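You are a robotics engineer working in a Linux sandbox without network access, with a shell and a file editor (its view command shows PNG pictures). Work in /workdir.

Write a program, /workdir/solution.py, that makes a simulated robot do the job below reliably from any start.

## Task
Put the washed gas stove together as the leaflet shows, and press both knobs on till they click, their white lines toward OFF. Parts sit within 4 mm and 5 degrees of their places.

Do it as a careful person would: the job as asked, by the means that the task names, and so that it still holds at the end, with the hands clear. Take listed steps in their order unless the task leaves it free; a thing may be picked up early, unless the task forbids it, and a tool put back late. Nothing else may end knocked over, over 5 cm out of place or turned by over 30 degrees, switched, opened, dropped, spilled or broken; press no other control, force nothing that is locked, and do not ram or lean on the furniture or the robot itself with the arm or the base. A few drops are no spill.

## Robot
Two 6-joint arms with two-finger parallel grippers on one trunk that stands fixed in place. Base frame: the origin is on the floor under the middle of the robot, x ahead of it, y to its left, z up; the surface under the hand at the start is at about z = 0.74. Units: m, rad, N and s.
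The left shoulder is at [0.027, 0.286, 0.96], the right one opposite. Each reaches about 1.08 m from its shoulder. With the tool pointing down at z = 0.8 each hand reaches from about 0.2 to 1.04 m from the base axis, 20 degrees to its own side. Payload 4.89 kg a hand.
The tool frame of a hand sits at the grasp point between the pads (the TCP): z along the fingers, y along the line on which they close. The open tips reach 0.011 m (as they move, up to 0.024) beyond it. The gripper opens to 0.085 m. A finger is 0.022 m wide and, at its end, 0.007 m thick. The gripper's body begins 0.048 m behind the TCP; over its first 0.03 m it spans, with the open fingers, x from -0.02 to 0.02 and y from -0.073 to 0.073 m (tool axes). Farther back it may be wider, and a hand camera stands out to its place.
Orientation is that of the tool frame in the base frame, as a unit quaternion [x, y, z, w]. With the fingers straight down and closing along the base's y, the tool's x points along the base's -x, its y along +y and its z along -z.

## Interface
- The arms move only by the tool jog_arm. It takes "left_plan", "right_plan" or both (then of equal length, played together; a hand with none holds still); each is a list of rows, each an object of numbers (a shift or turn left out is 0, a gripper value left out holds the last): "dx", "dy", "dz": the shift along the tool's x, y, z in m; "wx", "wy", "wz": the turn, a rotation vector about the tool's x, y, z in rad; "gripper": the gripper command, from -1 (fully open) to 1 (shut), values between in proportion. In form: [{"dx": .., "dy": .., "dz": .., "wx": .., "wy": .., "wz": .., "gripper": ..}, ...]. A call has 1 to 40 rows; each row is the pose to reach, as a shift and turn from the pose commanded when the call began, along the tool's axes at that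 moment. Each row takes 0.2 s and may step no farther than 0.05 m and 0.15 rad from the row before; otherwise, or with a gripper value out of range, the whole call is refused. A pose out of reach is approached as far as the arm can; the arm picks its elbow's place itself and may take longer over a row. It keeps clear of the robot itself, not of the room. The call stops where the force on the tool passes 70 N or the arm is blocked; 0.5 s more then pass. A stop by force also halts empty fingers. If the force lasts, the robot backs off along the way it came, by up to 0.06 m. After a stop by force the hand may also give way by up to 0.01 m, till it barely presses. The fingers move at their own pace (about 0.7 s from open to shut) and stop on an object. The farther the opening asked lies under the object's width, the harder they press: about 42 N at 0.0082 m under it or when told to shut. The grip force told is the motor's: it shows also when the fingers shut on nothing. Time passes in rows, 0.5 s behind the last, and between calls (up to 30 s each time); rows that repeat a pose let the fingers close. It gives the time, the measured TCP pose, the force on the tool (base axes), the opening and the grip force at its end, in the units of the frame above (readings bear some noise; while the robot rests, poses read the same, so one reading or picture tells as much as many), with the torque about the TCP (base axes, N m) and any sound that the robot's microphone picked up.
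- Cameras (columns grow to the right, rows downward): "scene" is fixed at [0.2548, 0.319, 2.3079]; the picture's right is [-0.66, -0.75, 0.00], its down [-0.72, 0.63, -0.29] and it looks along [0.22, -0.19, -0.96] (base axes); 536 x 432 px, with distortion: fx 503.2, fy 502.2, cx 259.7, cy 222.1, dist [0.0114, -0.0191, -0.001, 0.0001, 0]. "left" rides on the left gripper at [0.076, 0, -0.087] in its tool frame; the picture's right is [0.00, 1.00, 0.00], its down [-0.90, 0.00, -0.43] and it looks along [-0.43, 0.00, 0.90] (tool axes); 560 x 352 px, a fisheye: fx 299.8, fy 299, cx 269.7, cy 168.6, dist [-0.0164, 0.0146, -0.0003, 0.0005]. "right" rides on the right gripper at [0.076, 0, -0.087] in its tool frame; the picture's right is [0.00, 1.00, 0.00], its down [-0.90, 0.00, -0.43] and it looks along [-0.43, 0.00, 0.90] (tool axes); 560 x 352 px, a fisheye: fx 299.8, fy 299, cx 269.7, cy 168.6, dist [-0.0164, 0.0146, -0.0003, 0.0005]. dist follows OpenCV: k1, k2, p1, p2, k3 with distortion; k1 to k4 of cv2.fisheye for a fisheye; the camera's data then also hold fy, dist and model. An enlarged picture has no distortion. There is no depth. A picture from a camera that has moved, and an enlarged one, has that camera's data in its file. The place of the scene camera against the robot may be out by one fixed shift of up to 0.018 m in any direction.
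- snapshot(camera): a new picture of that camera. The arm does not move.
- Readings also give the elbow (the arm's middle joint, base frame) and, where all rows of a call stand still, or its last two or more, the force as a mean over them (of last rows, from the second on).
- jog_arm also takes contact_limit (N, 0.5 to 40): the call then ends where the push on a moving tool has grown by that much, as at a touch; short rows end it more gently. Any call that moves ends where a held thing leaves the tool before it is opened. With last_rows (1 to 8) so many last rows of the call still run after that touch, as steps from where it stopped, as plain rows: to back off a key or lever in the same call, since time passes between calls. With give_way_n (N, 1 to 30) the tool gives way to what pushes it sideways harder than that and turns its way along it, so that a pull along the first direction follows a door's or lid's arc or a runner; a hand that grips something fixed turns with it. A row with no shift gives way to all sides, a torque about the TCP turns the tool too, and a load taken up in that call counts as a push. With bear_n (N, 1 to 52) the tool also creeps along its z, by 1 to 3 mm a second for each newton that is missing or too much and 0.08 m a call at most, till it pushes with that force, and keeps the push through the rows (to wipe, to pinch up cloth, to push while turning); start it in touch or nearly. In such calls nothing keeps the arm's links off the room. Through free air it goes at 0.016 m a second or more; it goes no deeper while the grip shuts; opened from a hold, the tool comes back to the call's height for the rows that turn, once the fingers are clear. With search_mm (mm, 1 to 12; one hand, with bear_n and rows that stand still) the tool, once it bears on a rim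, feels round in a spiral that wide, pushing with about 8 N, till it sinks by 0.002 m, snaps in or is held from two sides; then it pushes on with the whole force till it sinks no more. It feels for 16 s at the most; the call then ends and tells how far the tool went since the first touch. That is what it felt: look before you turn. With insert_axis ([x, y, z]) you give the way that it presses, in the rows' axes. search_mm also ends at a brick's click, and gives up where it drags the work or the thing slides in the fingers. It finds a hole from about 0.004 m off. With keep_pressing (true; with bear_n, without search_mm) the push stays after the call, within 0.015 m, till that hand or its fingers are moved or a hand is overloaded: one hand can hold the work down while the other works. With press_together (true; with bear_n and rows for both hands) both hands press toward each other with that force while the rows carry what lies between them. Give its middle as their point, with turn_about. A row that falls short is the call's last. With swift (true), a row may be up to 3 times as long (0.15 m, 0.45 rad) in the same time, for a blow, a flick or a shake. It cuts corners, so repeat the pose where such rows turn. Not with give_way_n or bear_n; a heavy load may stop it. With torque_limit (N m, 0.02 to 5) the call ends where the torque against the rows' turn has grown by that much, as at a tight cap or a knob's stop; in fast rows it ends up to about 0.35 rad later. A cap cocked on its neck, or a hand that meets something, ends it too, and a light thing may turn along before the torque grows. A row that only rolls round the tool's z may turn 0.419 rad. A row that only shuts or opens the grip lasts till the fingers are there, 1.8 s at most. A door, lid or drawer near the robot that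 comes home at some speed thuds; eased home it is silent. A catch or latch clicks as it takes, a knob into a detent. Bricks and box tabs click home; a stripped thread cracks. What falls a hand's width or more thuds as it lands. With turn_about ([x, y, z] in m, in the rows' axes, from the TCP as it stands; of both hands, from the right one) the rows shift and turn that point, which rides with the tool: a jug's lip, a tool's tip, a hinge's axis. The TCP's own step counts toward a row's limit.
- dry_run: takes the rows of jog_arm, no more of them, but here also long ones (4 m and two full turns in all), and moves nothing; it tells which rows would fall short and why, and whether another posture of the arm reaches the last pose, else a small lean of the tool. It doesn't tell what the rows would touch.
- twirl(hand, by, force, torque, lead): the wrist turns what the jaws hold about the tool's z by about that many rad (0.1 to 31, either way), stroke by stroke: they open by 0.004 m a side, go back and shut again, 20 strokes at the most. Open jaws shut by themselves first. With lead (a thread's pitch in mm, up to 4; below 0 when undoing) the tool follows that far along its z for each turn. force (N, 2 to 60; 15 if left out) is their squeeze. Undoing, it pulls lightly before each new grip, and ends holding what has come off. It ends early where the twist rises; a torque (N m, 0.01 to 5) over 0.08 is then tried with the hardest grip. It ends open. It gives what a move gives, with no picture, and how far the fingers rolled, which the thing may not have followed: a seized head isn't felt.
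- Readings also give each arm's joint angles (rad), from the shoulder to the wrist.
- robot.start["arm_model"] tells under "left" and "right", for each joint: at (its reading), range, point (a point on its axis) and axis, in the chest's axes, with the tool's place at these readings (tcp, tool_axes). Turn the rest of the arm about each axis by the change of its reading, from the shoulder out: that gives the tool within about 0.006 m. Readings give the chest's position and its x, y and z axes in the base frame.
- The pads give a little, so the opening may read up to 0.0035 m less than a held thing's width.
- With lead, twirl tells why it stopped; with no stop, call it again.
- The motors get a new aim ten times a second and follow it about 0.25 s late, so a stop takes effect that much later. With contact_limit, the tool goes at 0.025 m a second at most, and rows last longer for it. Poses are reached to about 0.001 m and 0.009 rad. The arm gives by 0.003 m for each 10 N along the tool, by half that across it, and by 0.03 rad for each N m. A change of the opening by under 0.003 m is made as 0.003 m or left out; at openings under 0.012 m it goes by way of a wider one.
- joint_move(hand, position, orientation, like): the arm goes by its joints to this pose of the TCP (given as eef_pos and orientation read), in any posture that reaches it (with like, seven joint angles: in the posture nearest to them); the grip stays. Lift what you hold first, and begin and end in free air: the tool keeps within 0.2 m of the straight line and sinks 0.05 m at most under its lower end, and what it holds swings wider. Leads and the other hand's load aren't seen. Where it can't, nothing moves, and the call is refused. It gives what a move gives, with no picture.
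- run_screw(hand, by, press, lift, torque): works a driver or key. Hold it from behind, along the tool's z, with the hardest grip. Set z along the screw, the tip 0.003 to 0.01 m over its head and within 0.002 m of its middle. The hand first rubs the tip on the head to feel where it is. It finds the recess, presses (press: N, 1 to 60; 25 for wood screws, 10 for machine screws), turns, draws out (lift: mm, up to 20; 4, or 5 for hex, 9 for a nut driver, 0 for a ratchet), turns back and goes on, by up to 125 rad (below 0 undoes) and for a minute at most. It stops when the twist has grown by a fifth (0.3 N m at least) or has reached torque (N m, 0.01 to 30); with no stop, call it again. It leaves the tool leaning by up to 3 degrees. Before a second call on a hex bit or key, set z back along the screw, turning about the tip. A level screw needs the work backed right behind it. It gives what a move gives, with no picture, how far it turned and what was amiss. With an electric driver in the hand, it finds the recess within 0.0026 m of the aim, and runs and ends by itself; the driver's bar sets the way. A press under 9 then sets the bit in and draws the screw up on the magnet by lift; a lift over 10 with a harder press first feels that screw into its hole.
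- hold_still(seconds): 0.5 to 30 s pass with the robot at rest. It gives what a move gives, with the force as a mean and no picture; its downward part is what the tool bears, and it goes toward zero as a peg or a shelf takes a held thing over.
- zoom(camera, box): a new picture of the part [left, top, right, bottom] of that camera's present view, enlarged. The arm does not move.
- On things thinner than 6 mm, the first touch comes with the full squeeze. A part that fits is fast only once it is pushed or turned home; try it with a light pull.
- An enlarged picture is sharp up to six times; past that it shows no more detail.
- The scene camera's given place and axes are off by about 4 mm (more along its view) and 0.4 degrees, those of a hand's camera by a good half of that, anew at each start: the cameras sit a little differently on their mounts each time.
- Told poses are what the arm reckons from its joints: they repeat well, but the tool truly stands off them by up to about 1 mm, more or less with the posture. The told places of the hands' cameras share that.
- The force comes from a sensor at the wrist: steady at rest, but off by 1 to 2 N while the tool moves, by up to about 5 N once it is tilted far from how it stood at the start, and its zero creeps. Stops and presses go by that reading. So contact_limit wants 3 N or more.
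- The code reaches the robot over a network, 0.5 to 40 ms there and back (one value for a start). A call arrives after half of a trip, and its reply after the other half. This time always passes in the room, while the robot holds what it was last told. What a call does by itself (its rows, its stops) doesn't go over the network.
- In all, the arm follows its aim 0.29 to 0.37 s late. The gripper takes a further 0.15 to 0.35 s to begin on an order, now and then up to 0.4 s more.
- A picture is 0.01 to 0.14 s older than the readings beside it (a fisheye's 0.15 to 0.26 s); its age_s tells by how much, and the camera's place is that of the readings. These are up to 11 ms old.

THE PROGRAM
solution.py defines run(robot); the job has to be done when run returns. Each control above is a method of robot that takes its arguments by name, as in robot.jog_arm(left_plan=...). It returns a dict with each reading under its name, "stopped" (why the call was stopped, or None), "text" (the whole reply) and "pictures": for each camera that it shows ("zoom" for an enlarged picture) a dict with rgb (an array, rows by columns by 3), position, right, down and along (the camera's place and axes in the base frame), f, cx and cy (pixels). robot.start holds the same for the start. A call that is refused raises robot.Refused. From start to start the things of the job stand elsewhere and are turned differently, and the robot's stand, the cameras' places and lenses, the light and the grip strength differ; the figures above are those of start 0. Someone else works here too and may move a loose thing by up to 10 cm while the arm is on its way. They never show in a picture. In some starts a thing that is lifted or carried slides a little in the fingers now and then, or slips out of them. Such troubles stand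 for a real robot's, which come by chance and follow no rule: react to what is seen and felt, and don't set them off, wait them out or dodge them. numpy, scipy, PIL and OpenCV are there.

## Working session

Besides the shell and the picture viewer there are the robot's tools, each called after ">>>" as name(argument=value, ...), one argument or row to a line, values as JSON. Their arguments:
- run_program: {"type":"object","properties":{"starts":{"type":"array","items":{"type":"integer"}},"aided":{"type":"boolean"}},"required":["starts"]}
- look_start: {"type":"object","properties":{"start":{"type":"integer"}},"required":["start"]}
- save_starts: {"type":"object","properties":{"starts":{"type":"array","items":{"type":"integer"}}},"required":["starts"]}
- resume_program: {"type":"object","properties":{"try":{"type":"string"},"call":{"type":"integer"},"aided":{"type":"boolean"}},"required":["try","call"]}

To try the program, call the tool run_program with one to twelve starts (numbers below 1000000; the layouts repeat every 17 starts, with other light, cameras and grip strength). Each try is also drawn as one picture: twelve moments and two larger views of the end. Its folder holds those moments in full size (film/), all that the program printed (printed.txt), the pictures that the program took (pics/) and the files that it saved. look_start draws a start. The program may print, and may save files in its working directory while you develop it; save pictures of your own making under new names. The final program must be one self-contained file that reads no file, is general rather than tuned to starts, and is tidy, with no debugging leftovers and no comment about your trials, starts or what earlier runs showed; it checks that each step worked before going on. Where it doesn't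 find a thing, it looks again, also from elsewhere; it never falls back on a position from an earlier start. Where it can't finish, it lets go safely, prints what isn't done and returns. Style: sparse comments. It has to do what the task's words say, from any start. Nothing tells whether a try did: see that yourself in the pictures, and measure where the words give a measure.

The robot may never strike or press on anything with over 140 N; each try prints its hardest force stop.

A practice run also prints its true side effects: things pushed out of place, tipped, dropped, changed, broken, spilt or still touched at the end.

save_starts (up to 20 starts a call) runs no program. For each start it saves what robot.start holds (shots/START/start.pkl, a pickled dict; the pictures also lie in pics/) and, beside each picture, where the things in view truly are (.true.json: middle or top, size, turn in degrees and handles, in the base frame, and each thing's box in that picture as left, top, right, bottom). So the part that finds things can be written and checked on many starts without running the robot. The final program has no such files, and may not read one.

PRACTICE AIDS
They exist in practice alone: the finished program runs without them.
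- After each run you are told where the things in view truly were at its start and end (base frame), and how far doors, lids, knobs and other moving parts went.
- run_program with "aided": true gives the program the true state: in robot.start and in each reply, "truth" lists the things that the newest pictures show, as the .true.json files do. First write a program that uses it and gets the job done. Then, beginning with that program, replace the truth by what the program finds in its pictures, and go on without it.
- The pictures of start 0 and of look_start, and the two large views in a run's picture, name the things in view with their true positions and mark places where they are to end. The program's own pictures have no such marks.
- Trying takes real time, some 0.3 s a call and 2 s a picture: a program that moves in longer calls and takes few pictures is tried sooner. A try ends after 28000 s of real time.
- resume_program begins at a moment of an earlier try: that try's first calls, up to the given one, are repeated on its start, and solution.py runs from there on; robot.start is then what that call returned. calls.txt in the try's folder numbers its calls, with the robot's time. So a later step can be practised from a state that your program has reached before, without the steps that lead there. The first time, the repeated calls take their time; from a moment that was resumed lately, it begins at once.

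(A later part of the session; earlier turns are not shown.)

```bash
cd /workdir; cat src/f_scene.py src/g_plan.py
```

```text
# ---------------------------------------------------------------- scene

WORK_AREA = (0.33, 1.2, -0.9, 0.9)
SURE, LIKELY = 0.6, 0.45


def white_line(picture, frame):
    """How much brighter a knob's bar is where the line should be than at its other end."""
    line = np.array([(0, y, 29) for y in (5, 7, 9, 11, 13)]) * MM
    marked, plain = (picture.colours(apply(frame, line * (1, sign, 1))).mean() for sign in (1, -1))
    return (marked - plain) / (marked + plain + 10)


def best_views(pictures, shape, frame, others, count=3):
    """The pictures that show the most of a body, and at least half of it."""
    middle, ranked = apply(frame, shape.middle), []
    for picture in pictures:
        if picture.shows(middle):
            whole = picture.unhidden(picture.outlines([(shape, frame)], 8), [(shape, frame)])[2].sum()
            share = picture.contour([(shape, frame)], others, 8)[2].sum() / max(whole, 1)
            if share > 0.5:
                steepness = unit(picture.eye - middle)[2]
                ranked.append((share ** 3 * steepness ** 2 / np.linalg.norm(picture.eye - middle), picture))
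    return [picture for _, picture in sorted(ranked, key=lambda entry: -entry[0])[:count]]


def best_spin(shape, frames, picture, span):
    """The best of some poses of a shape's round core, turned so that the rest fits too."""
    if shape.core is shape:
        return frames[0]
    found = [entry for frame in frames for entry in
             scan([(shape, pose())], frame @ spins(60)[:30], picture, around(apply(frame, shape.middle), span), 1)]
    return max(found, key=lambda entry: entry[0])[1] if found else frames[0]


def sight_axes(picture, point):
    """Axes across and along the line of sight."""
    sight = unit(point - picture.eye)
    across = unit(np.cross(sight, picture.axes[1]))
    return np.c_[across, np.cross(sight, across), sight]


def stands_on_table(frame):
    return tilt_of(frame) < 4 * DEG and abs(frame[2, 3] - TABLE) < 3 * MM


class Scene:
    """Where the stove, the leaflet, the wall and the parts were last seen."""

    def __init__(self):
        self.parts = all_parts()
        self.stove = self.leaflet = None
        self.wall = -0.72
        self.spots, self.tiles = [], []

    def stove_bodies(self):
        """The stove and what is fitted to it, in its own frame."""
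        fitted = [(part.shape, part.seat) for part in self.parts if part.seat is not None]
        return [(HOB, pose())] + JETS + SPINDLES + fitted

    def free_seats(self, part):
        return [seat for seat in part.seats if not any(seat is other.seat for other in self.parts)]

    def stack_at(self, seat):
        return [body for body in self.stove_bodies()[1:] if flat_gap(body[1], seat) < 0.01]

    def bodies(self, without=None):
        bodies = [part.body for part in self.parts if part.pose is not None and part is not without]
        if self.stove is not None:
            bodies += moved([(HOB, pose())] + JETS + SPINDLES, self.stove)
        if self.leaflet is not None:
            bodies += moved([BOARD, STAND], self.leaflet)
        return bodies

    def find_leaflet(self, picture):
        headings = [upright(0, 0, TABLE, yaw * DEG) for yaw in range(-126, -53, 4)]
        matches = [fit([BOARD], frame, [picture], (15, 15, 0, 0, 0, 3), self.bodies())
                   for _, frame in scan([BOARD], headings, picture, (0.8, 1.3, -0.45, 0.45), sharpest=3.5)]
        matches = [match for match in matches if match.score > 0.5 and match.count > 60]
        if matches:
            self.leaflet = max(matches, key=lambda match: match.score).pose
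        return bool(matches)

    def find_wall(self, pictures):
        """The wall stands a hand's width beyond the table's right edge."""
        outermost = min([part.middle[1] - part.shape.radius for part in self.parts if part.pose is not None] + [-0.4])
        ys = outermost - np.arange(0.01, 0.4, 0.002)
        points = np.stack(np.meshgrid(np.linspace(0.55, 1.0, 30), ys, [TABLE]), -1)[:, :, 0]
        hits, shown = np.zeros(len(ys)), np.zeros(len(ys))
        for picture in pictures:
            near = picture.closeness(picture.project(points), picture.normal_angle(points, np.eye(3)[0]), 3)
            hits, shown = hits + (near > 0.5).sum(1), shown + picture.shows(points).sum(1)
        edge = ys[hits > 0.5 * np.maximum(shown, 20)]
        self.wall = edge[0] - 0.11 if len(edge) else outermost - 0.19

    def find_stove(self, pictures):
        """Fixes the stove from pairs of what stands highest on its burners and spindles."""
        marks = []
        for _, place in JETS + SPINDLES:
            shape, local = self.stack_at(place)[:5][-1]
            level = [upright(0, 0, TABLE + local[2, 3])]
            spots = [entry for picture in pictures
                     for entry in scan([(shape.core, pose())], level, picture, (0.35, 1.1, -0.45, 0.45))]
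            marks.append((local[:2, 3], [frame[:2, 3] for _, frame in distinct(spots, 0.01)[:8]]))
        guesses = []
        for (a, spots_a), (b, spots_b) in itertools.combinations(marks, 2):
            for p, q in itertools.product(spots_a, spots_b):
                if abs(np.linalg.norm(q - p) - np.linalg.norm(b - a)) < 6 * MM:
                    frame = upright(0, 0, TABLE, np.angle(complex(*(q - p)) / complex(*(b - a))))
                    frame[:2, 3] = (p + q) / 2 - frame[:2, :2] @ (a + b) / 2
                    misses = [np.linalg.norm(np.array(spots) - frame[:2, :2] @ mark - frame[:2, 3], axis=1).min()
                              for mark, spots in marks if spots]
                    guesses.append((sum(1 / (1 + (miss / 0.006) ** 2) for miss in misses), frame))
        return any(agreement > 2.4 and self.fit_stove(pictures, frame)
                   for agreement, frame in distinct(guesses, 0.01)[:3])

    def fit_stove(self, pictures, frame):
        bodies = self.stove_bodies()
        marks = apply(frame, np.array([local[:3, 3] for _, local in JETS + SPINDLES]))
        views = sorted((picture for picture in pictures if picture.shows(marks).any()),
                       key=lambda picture: np.linalg.norm(picture.eye[:2] - frame[:2, 3] + (0.1, 0)))[:4]
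        match = fit(bodies[1:], frame, views, (3, 3, 0, 0, 0, 1), moved(bodies[:1], frame))
        if match.score > 0.35:
            self.stove = match.pose
            for part in self.parts:
                if part.seat is not None:
                    part.pose = self.stove @ part.seat
        return match.score > 0.35

    def vet(self, part, match, picture):
        """Turns a knob's pose toward its white line and marks down a match of the wrong colour."""
        others = self.bodies(part)
        if part.shape is KNOB and match.pose[:3, 2] @ unit(picture.eye - match.pose[:3, 3]) > 0.5:
            if white_line(picture, match.pose) < 0:
                match.pose = match.pose @ upright(0, 0, 0, np.pi)
                again = fit([(KNOB, pose())], match.pose, [picture], (1, 1, 0, 0, 0, 2), others, match.pose[:3, :3],
                            tries=200)
                match.pose, match.score = again.pose, again.score
            if white_line(picture, match.pose) < 0.1:
                match.score *= 0.6
        if not picture.shows_colour_of(part.shape, match.pose, others):
            match.score *= 0.5
        return match

    def examine(self, part, frame, pictures, span=3):
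        """Fits a part near this pose in the pictures that show it best."""
        others, matches = self.bodies(part), []
        loose = 0 if stands_on_table(frame) else 3
        spread = span, span, max(loose, 1), loose, loose, 0 if part.round else 4
        for picture in best_views(pictures, part.shape, frame, others):
            start = best_spin(part.shape, [frame], picture, span * MM)
            match = fit([(part.shape, pose())], start, [picture], spread, others, frame[:3, :3], tries=1000)
            matches.append(self.vet(part, match, picture))
            if not loose:
                sight = apply(match.pose, part.shape.middle) - picture.eye
                match.pose = shifted(match.pose, sight * (TABLE - match.pose[2, 3]) / sight[2])
        if not matches:
            return Match(frame)
        best = max(matches, key=lambda match: match.score)
        return Match(best.pose, (best.score + np.mean([match.score for match in matches])) / 2, best.count)

    def has_room_for(self, part, frame, overlap=4 * MM):
        middle = apply(frame, part.shape.middle)
        twins = [other for other in self.parts if other.pose is not None and other is not part
                 and 0.7 < other.shape.reach / part.shape.reach < 1.4]
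        return (all(np.linalg.norm(other.middle - middle) > 0.008 for other in twins)
                and clearance([(part.shape, frame)], self.bodies(part)) > -overlap)

    def standing(self, part, pictures, area):
        """Matches for places where the part may stand upright on the table."""
        core = part.shape.core
        spots = [(merit, frame) for picture in pictures
                 for merit, frame in scan([(core, pose())], [upright(0, 0, TABLE)], picture, area, 4)
                 if merit > 0.5 and picture.shows_colour_of(core, frame) and self.has_room_for(part, frame)]
        return [self.examine(part, frame, pictures) for _, frame in distinct(spots, 0.01)[:5]]

    def fallen(self, part, pictures, area):
        """Matches for a part that lies in any attitude on the table or the stove."""
        core, others, rough = part.shape.core, self.bodies(part), []
        centre = np.array([[np.mean(area[:2]), np.mean(area[2:]), TABLE]])
        near_stove = distance_to([(HOB, self.stove)], centre, 1) < area[1] - area[0]
        levels = (TABLE, TABLE + 0.07, TABLE + 0.1) if near_stove else (TABLE,)
        views = [picture.unexplained(others) for picture in pictures]
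        for tilt in np.array([0, 180, 20, 45, 68, 90, 110, 135, 160]) * DEG:
            turns = spins(max(round(16 * np.sin(tilt)), 1))[:, :3, :3] @ rot((tilt, 0, 0))
            for view, picture in zip(views, pictures):
                lying = [resting(part.shape, turn, level) for turn in turns for level in levels]
                for merit, frame in scan([(core, pose())], lying, view, area, 3, 3, 0.05):
                    if merit > 0.4:
                        match = fit([(core, pose())], frame, [view], (3, 3, 14, 10, 10, 10), others,
                                    sight_axes(picture, apply(frame, core.middle)), 2, 700)
                        if match.score > 0.3 and picture.shows_colour_of(core, match.pose, others):
                            rough.append((match.score * match.count ** 0.25, match.pose, picture))
        return [self.triangulate(part, frame, picture, pictures) for _, frame, picture in distinct(rough, 0.008, 0.3)[:10]]

    def seated(self, part, pictures, _area):
        """Matches for a part that sits on one of its free seats."""
        frames = [self.stove @ seat for seat in self.free_seats(part)]
        return [self.triangulate(part, frame, picture, pictures) for frame in frames
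                for picture in best_views(pictures, part.shape, frame, self.bodies(part), 1)]

    def triangulate(self, part, frame, picture, pictures):
        """Fits a part in all six freedoms, from one picture first; poses that nothing bears are marked down."""
        shape, others = part.shape, self.bodies(part)
        axes = sight_axes(picture, apply(frame, shape.middle))
        frame = fit([(shape.core, pose())], frame, [picture], (2, 2, 14, 10, 10, 10), others, axes, 3).pose
        flipped = frame @ turned(pose(), (np.pi, 0, 0), shape.core.middle)
        frame = best_spin(shape, [frame, flipped], picture, 2 * MM)
        views = best_views(pictures, shape, frame, others) or [picture]
        match = fit([(shape, pose())], frame, views, (2, 2, 7, 5, 5, 5), others, axes, 3)
        match = self.vet(part, match, views[0])
        body = [(shape, match.pose)]
        bearers = [other for other in others if other[0] not in (BOARD[0], STAND[0])]
        afloat = min(clearance(body, bearers), skin_of(body)[:, 2].min() - TABLE)
        match.score *= np.exp(-(afloat / (0.014 if afloat > 0 else 0.009)) ** 2) * (0.8 if len(views) < 2 else 1)
        if stands_on_table(match.pose):
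            match.pose = upright(*match.pose[:2, 3], TABLE, yaw_of(match.pose))
        return match

    def candidates(self, finders, pictures, area):
        """(part, match) for all that may be a missing part, the likeliest first."""
        missing = [part for part in self.parts if part.pose is None]
        seen = {shape: [match for finder in finders for match in finder(part, pictures, area) if match.score > 0.35]
                for shape, part in {part.shape: part for part in missing}.items()}
        return sorted(((part, match) for part in missing for match in seen[part.shape]),
                      key=lambda entry: -entry[1].score - 0.3 * (entry[0].shape is KNOB and entry[1].score > SURE))

    def take_stock(self, pictures):
        """Places the parts that are plainly seen standing; returns the doubtful sightings."""
        found = self.candidates([self.standing], pictures, WORK_AREA)
        for part, match in found:
            if match.score > SURE and part.pose is None and self.has_room_for(part, match.pose):
                part.pose = match.pose
        return [(part, match.pose) for part, match in found]

    def sightings(self, pictures, area):
        found = self.candidates([self.standing, self.fallen, self.seated], pictures, area)
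        return [(part, match.pose) for part, match in found if match.pose[1, 3] > self.wall + 0.08]

    def map_table(self):
        """Notes where parts may be laid down and where to look for lost ones."""
        places = np.array([part.pose[:3, 3] for part in self.parts if part.pose is not None] + [self.stove[:3, 3]])
        for side in (places[:-1][places[:-1, 1] > 0], places[:-1][places[:-1, 1] < 0]):
            self.spots += [(np.linalg.norm((a + b) / 2 - side.mean(0)), (a + b) / 2)
                           for a, b in itertools.combinations_with_replacement(side, 2)]
        front, back = places[:, 0].min() - 0.02, places[:, 0].max() + 0.08
        right, left = self.wall + 0.22, max(places[:, 1].max() + 0.05, self.wall + 1.4)
        self.tiles = [np.array([x, y, TABLE]) for x in np.linspace(front, back, 3) for y in np.linspace(right, left, 6)]
        if self.leaflet is None:
            self.leaflet = upright(back + 0.04, (right + left) / 2, TABLE, -90 * DEG)

    def forget_moved(self, pictures):
        """Drops the places of loose parts that the pictures no longer show there."""
        for part in self.parts:
            if part.pose is not None and part.seat is None:
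                match = self.examine(part, part.pose, pictures)
                if match.count and match.score < 0.35:
                    part.pose = None


# ---------------------------------------------------------------- planning

LINK_RADIUS = 0.062
BERTH = 0.01
LOOK_HEIGHT = 0.08
CARRY_HEIGHT = TABLE + 0.08
SURVEY_HEIGHT = 1.07
RESTING_ARM = Shape(boxes=[((-400, 120), (-130, 130), (-40, 450))])


def rest_pose(outward):
    return pose((0.42, 0.42 * outward, SURVEY_HEIGHT), pointing(0))


class Plan:
    def __init__(self, cost, arm, grip, pick, place, seat):
        self.cost, self.arm, self.grip, self.pick, self.place, self.seat = cost, arm, grip, pick, place, seat


class Planner:
    def __init__(self, scene):
        self.scene = scene
        self.random = np.random.default_rng(0)
        self.variety = 0.0  # Raised after setbacks, so that the same plan is not tried over and over.

    def room(self, arm, frame, obstacles, width=None):
        """Clearance of the hand, its load and the wrist; the leaflet gets a wider berth."""
        bodies, joints = arm.bodies(frame, width), arm.posture(frame)[3]
        obstacles = obstacles + [(RESTING_ARM, pose(rest_pose(-arm.outward)[:3, 3]))]
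        bounds = min(joints[:, 1].min() - LINK_RADIUS - 0.006 - self.scene.wall,
                     joints[:, 2].min() - LINK_RADIUS - 0.006 - TABLE,
                     skin_of(bodies)[:, 1].min() - 0.025 - self.scene.wall)
        room = min(clearance(bodies, obstacles), distance_to(obstacles, joints, 0.1).min() - LINK_RADIUS,
                   max(bounds, 5 * bounds))
        if self.scene.leaflet is not None:
            room = min(room, clearance(bodies, moved([BOARD, STAND], self.scene.leaflet), 0.04) - 0.01)
        return room

    def best_pose(self, arm, frames, width, obstacles, limit=50, slack=None):
        """(cost, pose) of the easiest of some tool poses.

        They are entered along the fingers or, with slack, from above and at least that near.
        """
        spare, roll, _, joints = arm.posture(frames)
        away = -frames[:, :3, 2] if slack is None else np.tile(UP, (len(frames), 1))
        before = frames.copy()
        before[:, :3, 3] += away * 0.045
        costs = 0.4 * np.abs(roll) + 20 * np.maximum(0.05 - spare, 0)
        costs += 20 * np.maximum(self.scene.wall + LINK_RADIUS + 0.04 - joints[..., 1].min(1), 0)
        costs += 100 * np.maximum(-arm.outward * frames[:, 1, 3] - 0.1, 0) ** 2
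        costs += self.variety * self.random.random(len(costs))
        hand = skin_of(arm.bodies(pose(), width)[:2])
        lowest = (frames[:, 2, :3] @ hand.T).min(1) + frames[:, 2, 3]
        costs[~(arm.reaches(frames) & arm.reaches(before) & (lowest > TABLE + 0.8 * MM))] = np.inf
        best = limit, None
        for k in np.argsort(costs):
            if costs[k] >= best[0]:
                break
            low = self.room(arm, raised(frames[k], slack or 0), obstacles, width)
            if low > 0.8 * MM:
                high = min(self.room(arm, shifted(frames[k], away[k] * z), obstacles, width) for z in (0.015, 0.035, 0.06))
                cost = costs[k] + 200 * max(0.012 - high, 0) + (200 * max(0.005 - low, 0) if slack is None else 0)
                if high > 2 * MM and cost < best[0]:
                    best = cost, frames[k]
        return best

    def fitting(self, part, seats, arms):
        """The easiest way to take a part from where it lies to one of the seats."""
        obstacles, best = self.scene.bodies(part), None
        for grip, arm in itertools.product(sorted(part.grips, key=lambda grip: grip.cost), arms):
            limit = (best.cost if best else 50) - grip.cost
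            cost, pick = self.best_pose(arm, part.pose @ part.spins @ grip.frame, grip.opening, obstacles, limit)
            for seat in seats if pick is not None else ():
                more, place = self.best_pose(arm, self.scene.stove @ seat @ part.spins @ grip.frame, grip.opening,
                                             obstacles, limit - cost, min(part.slack, 4 * MM))
                if place is not None:
                    total = grip.cost + cost + more + flat_gap(pick, place)
                    if not best or total < best.cost:
                        best = Plan(total, arm, grip, pick, place, seat)
        return best

    @staticmethod
    def ways_down(arm, part, hold, width):
        """(tilt, tool pose over the origin) for laying down a part held at hold, the most upright first."""
        axis = unit(np.cross(UP, hold[:3, 2]))
        hand = skin_of([(arm.shape(width), pose()), (CAMERA_HOUSING, pose())])
        for tilt in part.tilts:
            tool = resting(part.shape, rot(axis * tilt)) @ hold
            wrist = backed(tool, arm.tool_length)[2, 3]
            if (hand @ tool[2, :3]).min() + tool[2, 3] > TABLE + 1.5 * MM and wrist > TABLE + LINK_RADIUS + 0.02:
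                yield tilt, tool

    @staticmethod
    def passes_part(arm, part, grip):
        """Whether the open hand gets to a grip without meeting the part itself."""
        return all(clearance(arm.bodies(backed(grip.frame, back), grip.opening)[:2], [(part.shape, pose())]) > 2.5 * MM
                   for back in (0, 0.012, 0.025, 0.04))

    def laying(self, arm, part, tool, width):
        """A tool pose turned from tool that lays the part on a free spot of the table."""
        obstacles, least, best = self.scene.bodies(part), 60, None
        spots = []
        for off_middle, spot in self.scene.spots:
            free = distance_to(obstacles, spot[None] + UP * 0.01, 0.2)[0] - part.shape.reach
            if free > 0 and spot[1] * arm.outward > 0:
                spots.append((40 * max(0.06 - free, 0) + 12 * off_middle, spot))
        for cost, spot in sorted(spots, key=lambda entry: entry[0]):
            more, frame = self.best_pose(arm, pose(spot * (1, 1, 0)) @ spins(24) @ tool, width, obstacles, least - cost)
            if frame is not None:
                least, best = cost + more, frame
        return best

    def righting(self, part, arms):
        """A way to take up a fallen part and lay it down more upright, or at least in the open."""
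        obstacles, options, best = self.scene.bodies(part), [], None
        for grip in part.side_grips + part.grips:
            if grip.least_tilt is None:
                clear = grip in part.grips or self.passes_part(arms[0], part, grip)
                ways = self.ways_down(arms[0], part, grip.frame, grip.opening) if clear else iter(())
                grip.least_tilt = next(ways, (np.inf, None))
            tilt, tool = grip.least_tilt
            if tilt < max(tilt_of(part.pose) + 5 * DEG, 50 * DEG):
                cost = np.sum(part.tilts < tilt) + 8 * (tilt > tilt_of(part.pose) - 20 * DEG) + grip.cost
                options.append((cost + self.variety * self.random.random(), grip, tool))
        for (cost, grip, tool), arm in itertools.product(sorted(options, key=lambda option: option[0]), arms):
            limit = (best.cost if best else 60) - cost
            if limit < 0.5:
                break
            frames = part.pose @ (part.spins if grip in part.grips else part.side_spins) @ grip.frame
            banks = np.abs(frames[:, 2, 1])
            frames = frames[(banks < max(banks.min() + 0.1, 0.25)) & (frames[:, 2, 2] < 0)]
            more, pick = self.best_pose(arm, frames, grip.opening, obstacles, limit) if len(frames) else (0, None)
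            place = None if pick is None else self.laying(arm, part, tool, grip.opening)
            if place is not None:
                best = Plan(cost + more, arm, grip, pick, place, None)
        return best

    def route(self, arm, goal):
        """Stops on the way to the goal: up as far as needed, across, and down."""
        obstacles, start = self.scene.bodies(arm.load), arm.aim
        hang = max(frame[2, 3] - skin_of(arm.bodies(frame))[:, 2].min() for frame in (start, goal))
        ends = [(frame, self.room(arm, frame, obstacles) - 2 * MM) for frame in (start, goal)]
        detours = None, (-0.12, 0, 0), (0, 0, 0), (0, -0.12 * arm.outward, 0), (0.12, 0, 0.05)
        least, best = 6 * MM, None
        for extra, detour in itertools.product((0, 0.015, 0.03, 0.05, 0.07, 0.1, 0.14, 0.2, 0.27), detours):
            level = CARRY_HEIGHT + hang + extra
            stops = [arm.in_reach(raised(frame, max(level - frame[2, 3], 0)), 0.011) for frame in (start, goal)]
            if detour is not None:
                if extra < 0.05:
                    continue
                half = arm.blend(*stops, 0.5)
                stops.insert(1, arm.in_reach(arm.rolled(half[:3, 3] + detour, -UP, arm.posture(half)[1])))
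            legs = list(zip(stops, stops[1:])) + [(start, stops[0]), (goal, stops[-1])]
            lack = self.lack_of_room(arm, legs, ends, obstacles, least)
            if lack < least:
                least, best = lack, stops + [goal]
            if lack <= 0:
                break
        if best is None:
            raise Setback(f"no free way for the {arm.side} arm")
        return best

    def lack_of_room(self, arm, legs, ends, obstacles, limit):
        """How much room is missing on some legs, up to limit. Near the (pose, room) ends less will do."""
        lack = 0.0
        for a, b in legs:
            count = int(gap(a, b) / 0.015 + abs(arm.posture(a)[1] - arm.posture(b)[1]) / 0.15
                        + np.linalg.norm(a[:3, 2] - b[:3, 2]) / 0.08) + 2
            frames = [arm.blend(a, b, share) for share in np.linspace(1, 0, count)]
            if arm.posture(np.array(frames))[0][:-1].min() < 4 * MM:
                return limit
            for frame in frames:
                need = min([BERTH] + [room + 0.3 * flat_gap(frame, end) + 0.03 * angle_between(frame, end)
                                      for end, room in ends])
                lack = max(lack, need - self.room(arm, frame, obstacles))
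                if lack >= limit:
                    return limit
        return lack

    def retreat(self, arm, length):
        """Where to draw the hand back to: along the fingers and upward, as room allows."""
        obstacles, back = self.scene.bodies(arm.load), -arm.aim[:3, 2]

        def ease(goal):
            frames = np.array([arm.blend(arm.aim, goal, share) for share in (0.15, 0.3, 0.6, 1)])
            room = sum(min(self.room(arm, frame, obstacles), 4 * MM) for frame in frames)
            return room if arm.reaches(frames[-1], 0) else -1

        ways = UP + back, UP / 3 + back, UP + back / 3, UP
        return max((arm.in_reach(shifted(arm.aim, unit(way) * length), 0.011) for way in ways), key=ease)

    def viewpoint(self, arms, points, distance, hiders=(), unlike=None):
        """(arm, pose) from which a camera sees the points steeply, and from another side than unlike."""
        point, obstacles, options = points.mean(0), self.scene.bodies(), []
        for arm, lean, slant, side, more in itertools.product(arms, (0, -20, 15, 30), (0.15, 0.5),
                                                              (0, -0.3, 0.3, -0.6, 0.6), (0, 0.05, 0.1, 0.16)):
            turn = pointing(np.arctan2(*(point - arm.shoulder)[1::-1]), lean * DEG)
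            sight = turn @ unit(np.array([-slant, side, 1]))
            cost = abs(lean) / 60 + 2 * (1 + sight[2]) + 6 * more + 4 * max(-arm.outward * point[1], 0)
            if unlike is not None:
                cost += 8 * max(0.4 - np.linalg.norm(sight - unit(point - unlike)), 0)
            options.append((cost, arm, pose(point - sight * (distance + more) - turn @ arm.lens_at, turn)))
        least, best = 6, None
        for cost, arm, frame in sorted(options, key=lambda option: option[0]):
            if cost < least and arm.reaches(frame, 0.02):
                cost += 5 * (1 - self.share_seen(arm, frame, points, hiders))
                if cost < least and self.room(arm, frame, obstacles) > 0.015:
                    least, best = cost, (arm, frame)
        if best is None:
            raise Setback("no place to look from")
        return best

    @staticmethod
    def share_seen(arm, frame, points, hiders=()):
        pixels = arm.pixels(frame, points)
        seen = ((pixels > 6) & (pixels < arm.picture_size - 6)).all(1)
        return np.mean(seen & in_sight(points, arm.eye_at(frame), arm.bodies(frame)[::2] + list(hiders)))

    def views_past_load(self, arm, place, bodies, rise):
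        """Poses near and turned like place from which the camera sees the bodies, the best first."""
        obstacles, views = self.scene.bodies(arm.load), []
        points = skin_of(bodies)
        points = points[::len(points) // 120 + 1]
        ahead, aside = unit(-place[:3, 0] * (1, 1, 0)), unit(place[:3, 1] * (1, 1, 0))
        for forward, side, up in itertools.product((0, 0.025, 0.05, 0.075), (0, -0.07, 0.07), (0, 0.03, 0.06, 0.09)):
            frame = shifted(place, ahead * forward + aside * side + UP * (rise + up))
            if arm.reaches(frame):
                views.append((self.share_seen(arm, frame, points) - 1.5 * (forward + abs(side) + up), frame))
        for _, frame in sorted(views, key=lambda view: -view[0]):
            if self.room(arm, frame, obstacles) > BERTH + MM:
                yield frame
        yield arm.in_reach(raised(place, rise + 0.06))
```

```bash
cd /workdir; cat src/h_job.py; cat dev_spy.py dev.sh drop.sh toss.sh show.sh tools.py
```

```text
# ---------------------------------------------------------------- job

TRIES_PER_PART = 12


class Job:
    def __init__(self, robot):
        self.left, self.right = self.arms = Arm(robot, "left"), Arm(robot, "right")
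        self.scene = Scene()
        self.planner = Planner(self.scene)
        self.active = self.left
        self.stove_in_doubt = False

    # moving

    def go(self, arm, goal):
        if arm is not self.active:
            self.park()
            self.active = arm
        arm.move(*self.planner.route(arm, goal), speed=0.15 if arm.load else 0.22)

    def park(self):
        self.go(self.active, rest_pose(self.active.outward))

    def withdraw(self, length=LOOK_HEIGHT):
        self.active.move(self.planner.retreat(self.active, length), speed=0.1)

    # looking

    def look_at(self, bodies, border=0.012):
        points = skin_of(bodies)[::3]
        return self.active.look(np.vstack([points + shift * border for shift in circle(4)]), 2)

    def look_twice(self, points, distance, border, hiders=()):
        """Two pictures of the points from different sides."""
        pictures = []
        for _ in range(2):
            arms = [self.active] if pictures else self.arms
            arm, frame = self.planner.viewpoint(arms, points, distance, hiders, pictures[0].eye if pictures else None)
            self.go(arm, frame)
            if self.planner.room(arm, frame, self.scene.bodies(), FULL_OPENING) > BERTH:
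                arm.open(FULL_OPENING)
            pictures.append(arm.look(np.vstack([points + shift * border for shift in circle(4)]), 2))
        return pictures

    def close_pictures(self, part, frame):
        points = apply(frame, part.shape.skin[::len(part.shape.skin) // 80 + 1])
        points = points[distance_to(self.scene.bodies(part), points) > 0] + UP * 2 * MM
        if len(points) < 10:
            raise Setback(f"the {part.name} cannot lie there")
        return self.look_twice(points, 0.14 + 1.3 * part.shape.reach, 0.025, self.scene.bodies(part))

    def survey(self, offset):
        pictures = []
        for arm, y, xs in ((self.right, -0.42, (0.56, 0.72, 0.88)), (self.left, 0.42, (0.56, 0.72, 0.88)),
                           (self.left, 0, (0.76, 0.56))):
            for x in xs:
                frame = arm.in_reach(pose((x + offset, y - offset * np.sign(y), SURVEY_HEIGHT), pointing(0)))
                if self.planner.room(arm, frame, self.scene.bodies()) < BERTH:
                    continue
                self.go(arm, frame)
                arm.open(FULL_OPENING)
                below = np.r_[frame[:2, 3], TABLE]
                pictures += [arm.look([below + (dx, side * dy, 0) for dx in (-0.12, 0.2) for dy in (-0.06, 0.33)], 4)
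                             for side in (1, -1)]
        return pictures

    def locate_stove(self):
        pictures = []
        for offset in (0, -0.06):
            pictures += self.survey(offset)
            if self.scene.stove is not None and self.scene.fit_stove(pictures, self.scene.stove):
                return pictures
            if self.scene.find_stove(pictures):
                return pictures
        raise Setback("the stove was not found")

    def begin(self):
        for arm in self.arms:
            arm.open(FULL_OPENING)
            arm.move(raised(arm.aim, max(SURVEY_HEIGHT - arm.aim[2, 3], 0)), rest_pose(arm.outward))
        for arm in self.arms:
            for ahead in (0.06, 0.16, 0.26):
                self.go(arm, shifted(rest_pose(arm.outward), (ahead, 0, 0)))
                if arm.calibrate():
                    break
        pictures = self.locate_stove()
        for y in (0, -0.1, 0.15):
            self.go(self.left, pose((0.58, y, SURVEY_HEIGHT), pointing(0, 45 * DEG)))
            corners = [(x, y + side, z) for x, z in ((0.83, TABLE), (1.1, 1.05)) for side in (-0.36, 0.36)]
            if self.scene.find_leaflet(self.left.look(corners)):
                break
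        doubtful = self.scene.take_stock(pictures)
        self.scene.find_wall(pictures)
        self.adopt(doubtful)
        self.scene.find_wall(pictures)
        self.scene.map_table()

    def adopt(self, sightings):
        """Looks at each sighting from close by and takes the part and attitude that fit it best."""
        scene = self.scene
        while True:
            sightings = [(part, frame) for part, frame in sightings
                         if part.pose is None and scene.has_room_for(part, frame, 8 * MM)]
            if not sightings:
                return
            first, place = sightings[0]
            middles = np.array([apply(frame, part.shape.middle) for part, frame in sightings])
            here = np.linalg.norm(middles - middles[0], axis=1) < 0.7 * first.shape.reach
            rivals, sightings = list(itertools.compress(sightings, here)), list(itertools.compress(sightings, ~here))
            try:
                pictures = self.close_pictures(first, place)
            except Setback:
                continue
            matches = [(part, scene.triangulate(part, frame, pictures[0], pictures)) for part, frame in rivals[:12]]
            part, match = max(matches, key=lambda entry: entry[1].score)
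            # Of attitudes that fit about as well, the one that accounts for more edges is right.
            match = max((rival for other, rival in matches if other is part and rival.score > match.score - 0.2),
                        key=lambda rival: (rival.score - 0.25) * rival.count)
            if match.score > LIKELY and scene.has_room_for(part, match.pose):
                part.pose = match.pose

    def search(self, part):
        """Looks for a part round its last place, then farther and farther from there."""
        scene = self.scene
        places = [] if part.pose is None else [np.r_[part.middle[:2], TABLE]]
        places += sorted(scene.tiles, key=lambda tile: np.linalg.norm(tile - (places + scene.tiles)[0]))
        part.pose, looked = None, 0
        for place in places:
            try:
                pictures = self.look_twice(place + UP * 0.03 + circle(8) * 0.05, 0.33, 0.06 + part.shape.reach)
            except Setback:
                continue
            looked += 1
            scene.forget_moved(pictures)
            self.adopt(scene.sightings(pictures, around(place, 0.16)))
            if part.pose is not None:
                return
        raise (Lost if looked > len(places) / 2 else Setback)(f"the {part.name} was not found")

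    # handling

    def plan_for(self, part, arms):
        seats = self.scene.free_seats(part)
        plan = self.planner.fitting(part, seats, arms) if tilt_of(part.pose) < 40 * DEG else None
        plan = plan or self.planner.righting(part, arms)
        if not plan:
            raise Setback(f"no grip on the {part.name}")
        return plan

    def pick_up(self, part):
        plan = self.plan_for(part, self.arms)
        arm = plan.arm
        if stands_on_table(part.pose):
            self.go(arm, arm.in_reach(backed(plan.pick, LOOK_HEIGHT)))
            arm.open(plan.grip.opening)
            match = self.scene.examine(part, part.pose, [self.look_at([part.body])], 4)
            if match.score < LIKELY:
                raise Setback(f"the {part.name} is not where it was")
            part.pose = match.pose
            plan = self.plan_for(part, [arm])
        before = backed(plan.pick, 0.045)
        self.go(arm, before)
        arm.open(plan.grip.opening)
        arm.settle(before)
        if arm.feel(plan.pick):
            raise Setback(f"touched something on the way to the {part.name}")
        arm.shut()
        if arm.width < 1.2 * MM or abs(arm.width - plan.grip.width) > 4.5 * MM:
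            arm.open(plan.grip.opening)
            raise Setback(f"missed the {part.name}")
        arm.load, arm.load_pose = part, inverse(arm.tool) @ part.pose
        part.latched = part.shape is not KNOB
        return plan

    def measure_load(self):
        arm = self.active
        part, tool = arm.load, arm.tool
        picture = self.look_at([(part.shape, tool @ arm.load_pose)], 0.008)
        best = Match(None)
        for spread in ((2, 1.5, 2, 2, 3, 2), (6, 2, 6, 4, 10, 4), (10, 2, 10, 6, 25, 8)):
            match = fit([(part.shape, pose())], tool @ arm.load_pose, [picture], spread, axes=tool[:3, :3],
                        rounds=3, tries=3000)
            best = match if match.score > best.score + 0.03 else best
            if best.score > SURE:
                break
        if best.score < 0.4:
            raise Setback(f"the {part.name} is not seen in the fingers")
        arm.load_pose = inverse(tool) @ best.pose

    def sight_seat(self, plan):
        """The seat's pose as the camera of the loaded hand sees it."""
        arm, stove = plan.arm, self.scene.stove
        part, stack = arm.load, self.scene.stack_at(plan.seat)
        mates = [stack[0]] if len(stack) < 3 else [stack[-1], stack[-2]] if part.round else [stack[1], stack[-2]]
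        views = self.planner.views_past_load(arm, plan.place, moved(mates[:1], stove), part.depth + 0.02)
        for view, span in zip(views, (3, 5, 8)):
            self.go(arm, view)
            picture = self.look_at(moved(mates[:1], stove))
            for mate in mates:
                others = moved([body for body in stack if body is not mate], stove) + arm.bodies(arm.tool)[2:]
                match = fit([mate], stove, [picture], (span, span, 0, 0, 0, 0), others)
                if match.score > LIKELY and match.count > 30:
                    return match.pose @ plan.seat
        self.stove_in_doubt = True
        raise Setback(f"the seat of the {part.name} is not seen")

    def levelled(self, target):
        """The tool pose that puts the load on the target with the least turning."""
        arm = self.active
        held = arm.aim @ arm.load_pose
        if arm.load.round:
            turn = unit(np.cross(held[:3, 2], UP)) * tilt_of(held)
            target = pose(target[:3, 3], rot(turn) @ held[:3, :3])
        else:
            target = min(target @ arm.load.spins, key=lambda frame: angle_between(frame, held))
        return target @ inverse(arm.load_pose)

    def insert(self, plan, target):
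        arm, part = plan.arm, plan.arm.load
        obstacles, clear = self.scene.bodies(part), part.depth + 0.007
        self.go(arm, raised(shifted(plan.place, (target - self.scene.stove @ plan.seat)[:3, 3]), clear))
        for shift in np.vstack([np.zeros((2, 3)), circle(4) * 2 * MM]):
            self.measure_load()
            goal = shifted(self.levelled(target), shift)
            stops = [z for z in np.arange(-1.5 * MM, part.slack, 0.5 * MM)
                     if clearance(arm.bodies(raised(goal, z), plan.grip.opening)[:2], obstacles) > 0.3 * MM]
            if not stops or not arm.reaches(np.array([goal, raised(goal, clear)]), 0.005).all():
                raise Setback(f"the {part.name} sits badly in the fingers")
            arm.settle(raised(goal, clear))
            if not arm.feel(raised(goal, stops[0]), 4.0) or arm.tool[2, 3] - goal[2, 3] < part.slack:
                return
            arm.move(raised(goal, clear), speed=0.05)
        raise Setback(f"the {part.name} does not go in")

    def press(self):
        """Bears down harder and harder till the knob clicks."""
        arm = self.active
        down = [float(v) for v in -arm.aim[2, :3]]
        for force in (14, 26, 38, 52):
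            if not arm.heard_click():
                arm.call([{}] * 8, bear_n=force, insert_axis=down)
        arm.ease_off()
        return arm.heard_click()

    def check_seated(self, part, target):
        match = fit([(part.shape, pose())], target, [self.look_at([(part.shape, target)])],
                    (2, 2, 2, 2, 2, 0 if part.round else 3), self.scene.bodies(part))
        if match.score < LIKELY or not part.sits_on(match.pose, target):
            pictures = self.close_pictures(part, target)
            match = self.scene.triangulate(part, target, pictures[0], pictures)
        if match.score < LIKELY or not part.sits_on(match.pose, target):
            raise Setback(f"the {part.name} does not sit right")
        part.pose = match.pose

    def let_go(self, opening):
        arm = self.active
        arm.load.pose = arm.tool @ arm.load_pose
        arm.open(opening)

    def lay_down(self, opening):
        arm, part = self.active, self.active.load
        for _, tool in self.planner.ways_down(arm, part, inverse(arm.load_pose), opening):
            place = self.planner.laying(arm, part, tool, opening)
            if place is not None:
                break
        else:
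            raise Setback(f"no place for the {part.name}")
        self.go(arm, raised(place, 0.03))
        arm.feel(raised(place, -1 * MM), 4.0)
        self.let_go(opening)
        # Straight back first: a part that leans on the fingers would be lifted with them.
        arm.move(arm.in_reach(backed(arm.aim, 0.06), 0.005), speed=0.04)

    def install(self, part):
        plan = self.pick_up(part)
        if plan.seat is None:
            self.lay_down(plan.grip.opening)
            self.search(part)
            return
        target = self.sight_seat(plan)
        plan.arm.sounds = ""
        self.insert(plan, target)
        part.latched = part.shape is not KNOB or self.press()
        self.let_go(plan.grip.opening)
        self.withdraw()
        if not part.latched:
            raise Setback(f"the {part.name} did not click")
        self.check_seated(part, target)
        part.seat = plan.seat

    def free_hand(self):
        self.withdraw(0.045)
        if self.active.load:
            self.lay_down(self.active.width + 0.014)

    def recover(self, part):
        self.free_hand()
        if self.stove_in_doubt:
            self.stove_in_doubt = False
            self.locate_stove()
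        self.search(part)
        for seat in self.scene.free_seats(part) if part.latched else ():
            if part.sits_on(part.pose, self.scene.stove @ seat):
                part.seat = seat

    def fit_part(self, part):
        setback = None if part.pose is not None else Setback(f"the {part.name} was not found")
        for attempt in range(TRIES_PER_PART):
            self.planner.variety = 0.6 * max(attempt - 1, 0)
            try:
                if setback:
                    self.recover(part)
                setback = None
                if part.seat is None:
                    self.install(part)
            except Setback as trouble:
                setback = trouble
            if part.seat is not None:
                return
        raise Lost(setback or f"the {part.name} could not be stood up")

    def review(self):
        """Looks at the outermost parts once more and marks those that were knocked out of place."""
        for part in self.scene.parts[6:]:
            pictures = self.close_pictures(part, part.pose)
            match = self.scene.triangulate(part, part.pose, pictures[0], pictures)
            if match.score < 0.35 or not part.sits_on(match.pose, part.pose):
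                part.seat = None
                self.search(part)

    def assemble(self):
        for _ in range(3):
            for part in self.scene.parts:
                if part.seat is None:
                    self.fit_part(part)
            self.review()
            if all(part.seat is not None for part in self.scene.parts):
                return

    def clear_away(self):
        """Sets down what is still held and takes the hand out of the way."""
        arm = self.active
        with contextlib.suppress(Setback):
            if arm.load:
                self.free_hand()
        with contextlib.suppress(Setback):
            if arm.load:
                arm.feel(raised(arm.aim, TABLE - skin_of(arm.bodies(arm.aim))[:, 2].min()), 4.0)
                self.let_go(arm.width + 0.014)
                self.withdraw()
        with contextlib.suppress(Setback):
            self.park()


def run(robot):
    job = Job(robot)
    try:
        job.begin()
        job.assemble()
    except (Setback, Lost) as trouble:
        print(f"Stopped: {trouble}.")
    job.clear_away()
    left_over = [part.name for part in job.scene.parts if part.seat is None]
    print(f"Not fitted: {', '.join(left_over)}." if left_over else "The stove is put together.")


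import pickle as _pk, time as _time, sys as _sys
class Spy:
    def __init__(s, robot): s.r=robot; s.start=robot.start; s.Refused=robot.Refused; s.truth={}; s.n=0; s.np=0; s.t=0; s.note(robot.start)
    def note(s, rep):
        kn=[t for t in rep.get('truth',[]) or [] if 'knob' in t['name']]
        for t in rep.get('truth',[]) or []:
            if 'knob' not in t['name']: s.truth[t['name']]=t
        if kn: s.knobs=kn
        s.t=rep.get('time',s.t)
        return rep
    def __getattr__(s,k):
        def f(**a):
            s.n+=1; s.np+=k=='zoom'
            s.last=s.note(getattr(s.r,k)(**a))
            if s.last.get('stopped') and 'as much as was asked' not in s.last['stopped']: log('STOP',s.last['stopped'][:120],[np.round(s.last[h+'_eef_pos'],3) for h in ('left','right') if h+'_plan' in a])
            for key in s.last:
                if 'sound' in key or 'hear' in key: log('SOUND',key,s.last[key])
            return s.last
        return f
SPY=None
def log(*a):
    with open('log.txt','a') as f: print('[%d p%d %.0fs]'%(SPY.n,SPY.np,SPY.t),*a,file=f)
def tru(part):
    c=getattr(SPY,'knobs',[]) if part.shape is KNOB else [SPY.truth[part.name]] if part.name in SPY.truth else []
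    return ' '.join('TRUE %s tilt %s'%(t['centre'],t['tilt']) for t in c)
def mm(v): return '('+' '.join('%.1f'%x for x in np.array(v)*1000)+')'
def dg(v): return '('+' '.join('%.1f'%x for x in np.array(v)/DEG)+')'
def err(part,frame):
    mid=apply(frame,part.shape.middle)
    c=getattr(SPY,'knobs',[]) if part.shape is KNOB else [SPY.truth[part.name]] if part.name in SPY.truth else []
    if not c: return ''
    t=min(c,key=lambda t:np.linalg.norm(mid-t['centre']))
    return 'err'+mm(mid-t['centre'])+' tilt %.1f/%s'%(tilt_of(frame)/DEG,t['tilt'])+('' if part.round else ' dyaw %.1f'%(wrap(yaw_of(frame)-t['yaw']*DEG,2*np.pi/len(part.spins))/DEG))
FITS=[]
_fit=fit
def fit(bodies,start,pictures,*a,**k):
    m=_fit(bodies,start,pictures,*a,**k); FITS.append((m,start)); del FITS[:-5]; return m
JOB=None
def dump():
    j=JOB
    if j is None: return
    sc=j.scene
    _pk.dump(dict(poses=[p.pose for p in sc.parts],seats=[None if p.seat is None else [s is p.seat for s in p.seats].index(True) for p in sc.parts],scene={k:getattr(sc,k) for k in ('stove','leaflet','wall','spots','tiles')},active=j.active.side,
      arms=[dict(aim=a.aim,reading={k:v for k,v in a.reading.items() if k.startswith(a.side)},load=a.load and sc.parts.index(a.load),load_pose=a.load_pose,lens_error=a.lens_error) for a in j.arms]),open('state_%d.pkl'%SPY.n,'wb'))
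_init=Job.__init__
def _i(j,r):
    global JOB
    _init(j,r); JOB=j
Job.__init__=_i
def hook(cls,name):
    def deco(after):
        orig=getattr(cls,name)
        def f(self,*a,**k):
            try: r=orig(self,*a,**k)
            except Setback as e:
                if not getattr(e,'told',0): e.told=1; dump(); log('!!',name,type(e).__name__,e,'lastfit %.2f'%FITS[-1][0].score if FITS else '')
                raise
            after(self,r,*a); return r
        setattr(cls,name,f)
    return deco
@hook(Job,'begin')
def _(j,r):
    sc=j.scene; log('begin',[mm(a.lens_error) for a in j.arms],'stove',mm(sc.stove[:2,3]),dg([yaw_of(sc.stove)]),'leaf',sc.leaflet is not None and mm(sc.leaflet[:2,3]),'wall %.3f'%sc.wall,'missing',[p.name for p in sc.parts if p.pose is None],'cpu %.0f'%_time.process_time())
@hook(Job,'pick_up')
def _(j,p,part,*a):
    log('PICK',part.name,p.arm.side,'cost %.1f/%.1f'%(p.cost,p.grip.cost),'roll',dg([p.arm.posture(p.pick)[1],p.arm.posture(p.place)[1]]),'w %.1f'%(p.arm.width*1000),'fit %.2f'%FITS[-1][0].score,err(part,part.pose),'off',mm(p.arm.tool[:3,3]-p.pick[:3,3]))
@hook(Job,'sight_seat')
def _(j,t,plan):
    seat=plan.seat; arm=plan.arm
    log('  seat %.2f n%d'%(FITS[-1][0].score,FITS[-1][0].count),mm((t-j.scene.stove@seat)[:3,3]),'view',mm(arm.aim[:3,3]-plan.place[:3,3]))
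@hook(Job,'measure_load')
def _(j,r):
    arm=j.active; m,s=FITS[-1]; T=arm.tool; sh=arm.load.shape
    log('  load %.2f n%d'%(m.score,m.count),'shift',mm((apply(m.pose,sh.middle)-apply(s,sh.middle))@T[:3,:3]),'turn',dg(rotvec(m.pose[:3,:3]@s[:3,:3].T)@T[:3,:3]),err(arm.load,m.pose))
@hook(Arm,'feel')
def _(arm,r,goal,*a):
    if r or arm.load: log('  feel',r,mm(arm.tool[:3,3]-goal[:3,3]),np.round(arm.reading[arm.side+'_wrist_force'],1))
@hook(Job,'insert')
def _(j,r,plan,target): log('  inserted',mm((plan.arm.tool@plan.arm.load_pose-target)[:3,3]))
RIV=None
@hook(Job,'close_pictures')
def _(j,r,*a):
    global RIV; flush(); RIV=[]
@hook(Scene,'triangulate')
def _(sc,m,part,*a):
    if RIV is not None: RIV.append((m.score,part,m.pose))
def flush():
    global RIV
    if RIV:
        RIV.sort(key=lambda e:-e[0]); seen=[]
        for s,p,f in RIV:
            if not any(q is p and abs(tilt_of(f)-tilt_of(g))<0.15 for _,q,g in seen): seen.append((s,p,f))
        log('  close',mm(apply(RIV[0][2],RIV[0][1].shape.middle)),' '.join('%s %.2f t%.0f;'%(p.name[:1]+p.name.split()[-1],s,tilt_of(f)/DEG) for s,p,f in seen[:3]))
    RIV=None
@hook(Job,'adopt')
def _(j,r,*a): flush()
@hook(Job,'lay_down')
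def _(j,r,*a): log('  laid',mm(j.active.tool[:3,3]),'lean %.0f'%(180-tilt_of(j.active.tool)/DEG))
@hook(Job,'press')
def _(j,r): log('  press',r,np.round(j.active.reading[j.active.side+'_wrist_force']))
@hook(Job,'review')
def _(j,r): flush()
@hook(Job,'go')
def _(*a): pass
@hook(Job,'look_twice')
def _(*a): pass
@hook(Job,'install')
def _(j,r,part): pass
@hook(Job,'recover')
def _(j,r,part): pass
@hook(Job,'plan_for')
def _(j,r,part,*a): pass
@hook(Scene,'candidates')
def _(sc,r,finders,*a):
    if len(finders)>1: log('  cands',len(r),['%s %.2f %s t%.0f'%(p.name[:1]+p.name.split()[-1],m.score,mm(apply(m.pose,p.shape.middle)),tilt_of(m.pose)/DEG) for p,m in r[:2]],'cpu %.0f'%_time.process_time())
@hook(Job,'check_seated')
def _(j,r,part,target):
    flush(); m,s=FITS[-1]; log('  check %.2f n%d'%(m.score,m.count),mm((m.pose-target)[:3,3]),dg(rotvec(m.pose[:3,:3]@target[:3,:3].T)),err(part,m.pose))
@hook(Job,'search')
def _(j,r,part,*a): log('FOUND',part.name,mm(part.middle),'tilt %.0f'%(tilt_of(part.pose)/DEG),err(part,part.pose))
_run=run
def run(robot):
    global SPY
    SPY=Spy(robot); _run(SPY); log('END cpu %.0f'%_time.process_time())
#!/bin/bash
cd /workdir; ./build.sh; cat sol.py dev_spy.py > solution.py; python3 -c "import solution"
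#!/bin/bash
cd /workdir; ./build.sh; (cat sol.py dev_spy.py dev_drop.py; echo "PROB=$1; SPAN=$2; SEED=${3:-0}") > solution.py; python3 -c "import solution"
#!/bin/bash
cd /workdir; ./build.sh; (cat sol.py dev_spy.py dev_toss.py; echo "WHICH=$1; ANGLES=$2; SEED=${3:-0}") > solution.py; python3 -c "import solution"
#!/bin/bash
# short view of logs
for d in "$@"; do echo "== $d"; grep -E "begin|!!|cands|close|FOUND|laid|END|DROP|Trace|FINAL" $d/log.txt | grep -v "^.*STOP stopped in row" | cut -c1-${W:-200}; done
import pickle, json, numpy as np, cv2
def start(i): return pickle.load(open(f'/workdir/shots/{i}/start.pkl','rb'))
def truth(i):
    out={}
    for c in ['scene','left','right']:
        for t in json.load(open(f'/workdir/shots/{i}/pics/000_{c}.true.json'))['things']:
            out[(t['name'],tuple(t['centre']))]=t
    return list(out.values())
def save(name,rgb,s=1):
    if s!=1: rgb=cv2.resize(rgb,None,fx=s,fy=s,interpolation=cv2.INTER_CUBIC)
    cv2.imwrite(f'/workdir/v/{name}.png',rgb[...,::-1])
def grid(ims,n):
    h=max(i.shape[0] for i in ims);w=max(i.shape[1] for i in ims)
    m=(len(ims)+n-1)//n
    G=np.zeros((m*h,n*w,3),np.uint8)
    for k,i in enumerate(ims):
        if i.ndim==2: i=np.dstack([i]*3)
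        G[k//n*h:k//n*h+i.shape[0],k%n*w:k%n*w+i.shape[1]]=i
    return G
def pk(run,name): return pickle.load(open(f'/workdir/runs/{run}/{name}.pkl','rb'))
def zp(run,name):
    p=pk(run,name)['pictures']; return p[list(p)[0]]
def gam(im,g=0.6): return (255*(im/255.)**g).astype(np.uint8)
def overlay(pic,bodies,others=(),size=None,edges=False,sp=8):
    im=gam(pic.rgb).copy()
    if edges:
        for u,v in pic.edge_at[:-1]: im[min(int(v+.5),im.shape[0]-1),min(int(u+.5),im.shape[1]-1)]=(0,255,0)
    if len(bodies):
        P,T,W=pic.contour(bodies,others,sp)
        for u,w in zip(pic.project(P),W): cv2.circle(im,(int(round(u[0]*16)),int(round(u[1]*16))),22,(255,0,0) if w>=1 else (0,80,255),-1,cv2.LINE_AA,4)
    return cv2.resize(im,(size,int(size*im.shape[0]/im.shape[1])),interpolation=cv2.INTER_AREA) if size else im
import glob as _g
def rpic(run,n):
    f=sorted(_g.glob(f'/workdir/runs/{run}/pics/*_zoom.png'))[n-1]
    d=json.load(open(f[:-4]+'.json')); d['rgb']=cv2.imread(f)[...,::-1].copy(); return d
def sheet(run,ns,size=400,cols=4,name='a'):
    ims=[]
    for n in ns:
        im=cv2.resize(gam(rpic(run,n)['rgb']),(size,size),interpolation=cv2.INTER_AREA); cv2.putText(im,str(n),(4,18),0,.6,(255,0,0),2); ims.append(im)
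    save(name,grid(ims,cols))

def state(run,n):
    import sol
    class R: start=start(int(run.split('start')[1])%17); Refused=Exception
    d=pk(run,'state_%d'%n); j=sol.Job(R); sc=j.scene; sc.__dict__.update(d['scene'])
    for p,f,s in zip(sc.parts,d['poses'],d['seats']): p.pose=f; p.seat=None if s is None else p.seats[s]
    for a,x in zip(j.arms,d['arms']):
        a.__dict__.update(x); a.load=None if x['load'] is None else sc.parts[x['load']]
        if a.side==d['active']: j.active=a
    return j
```

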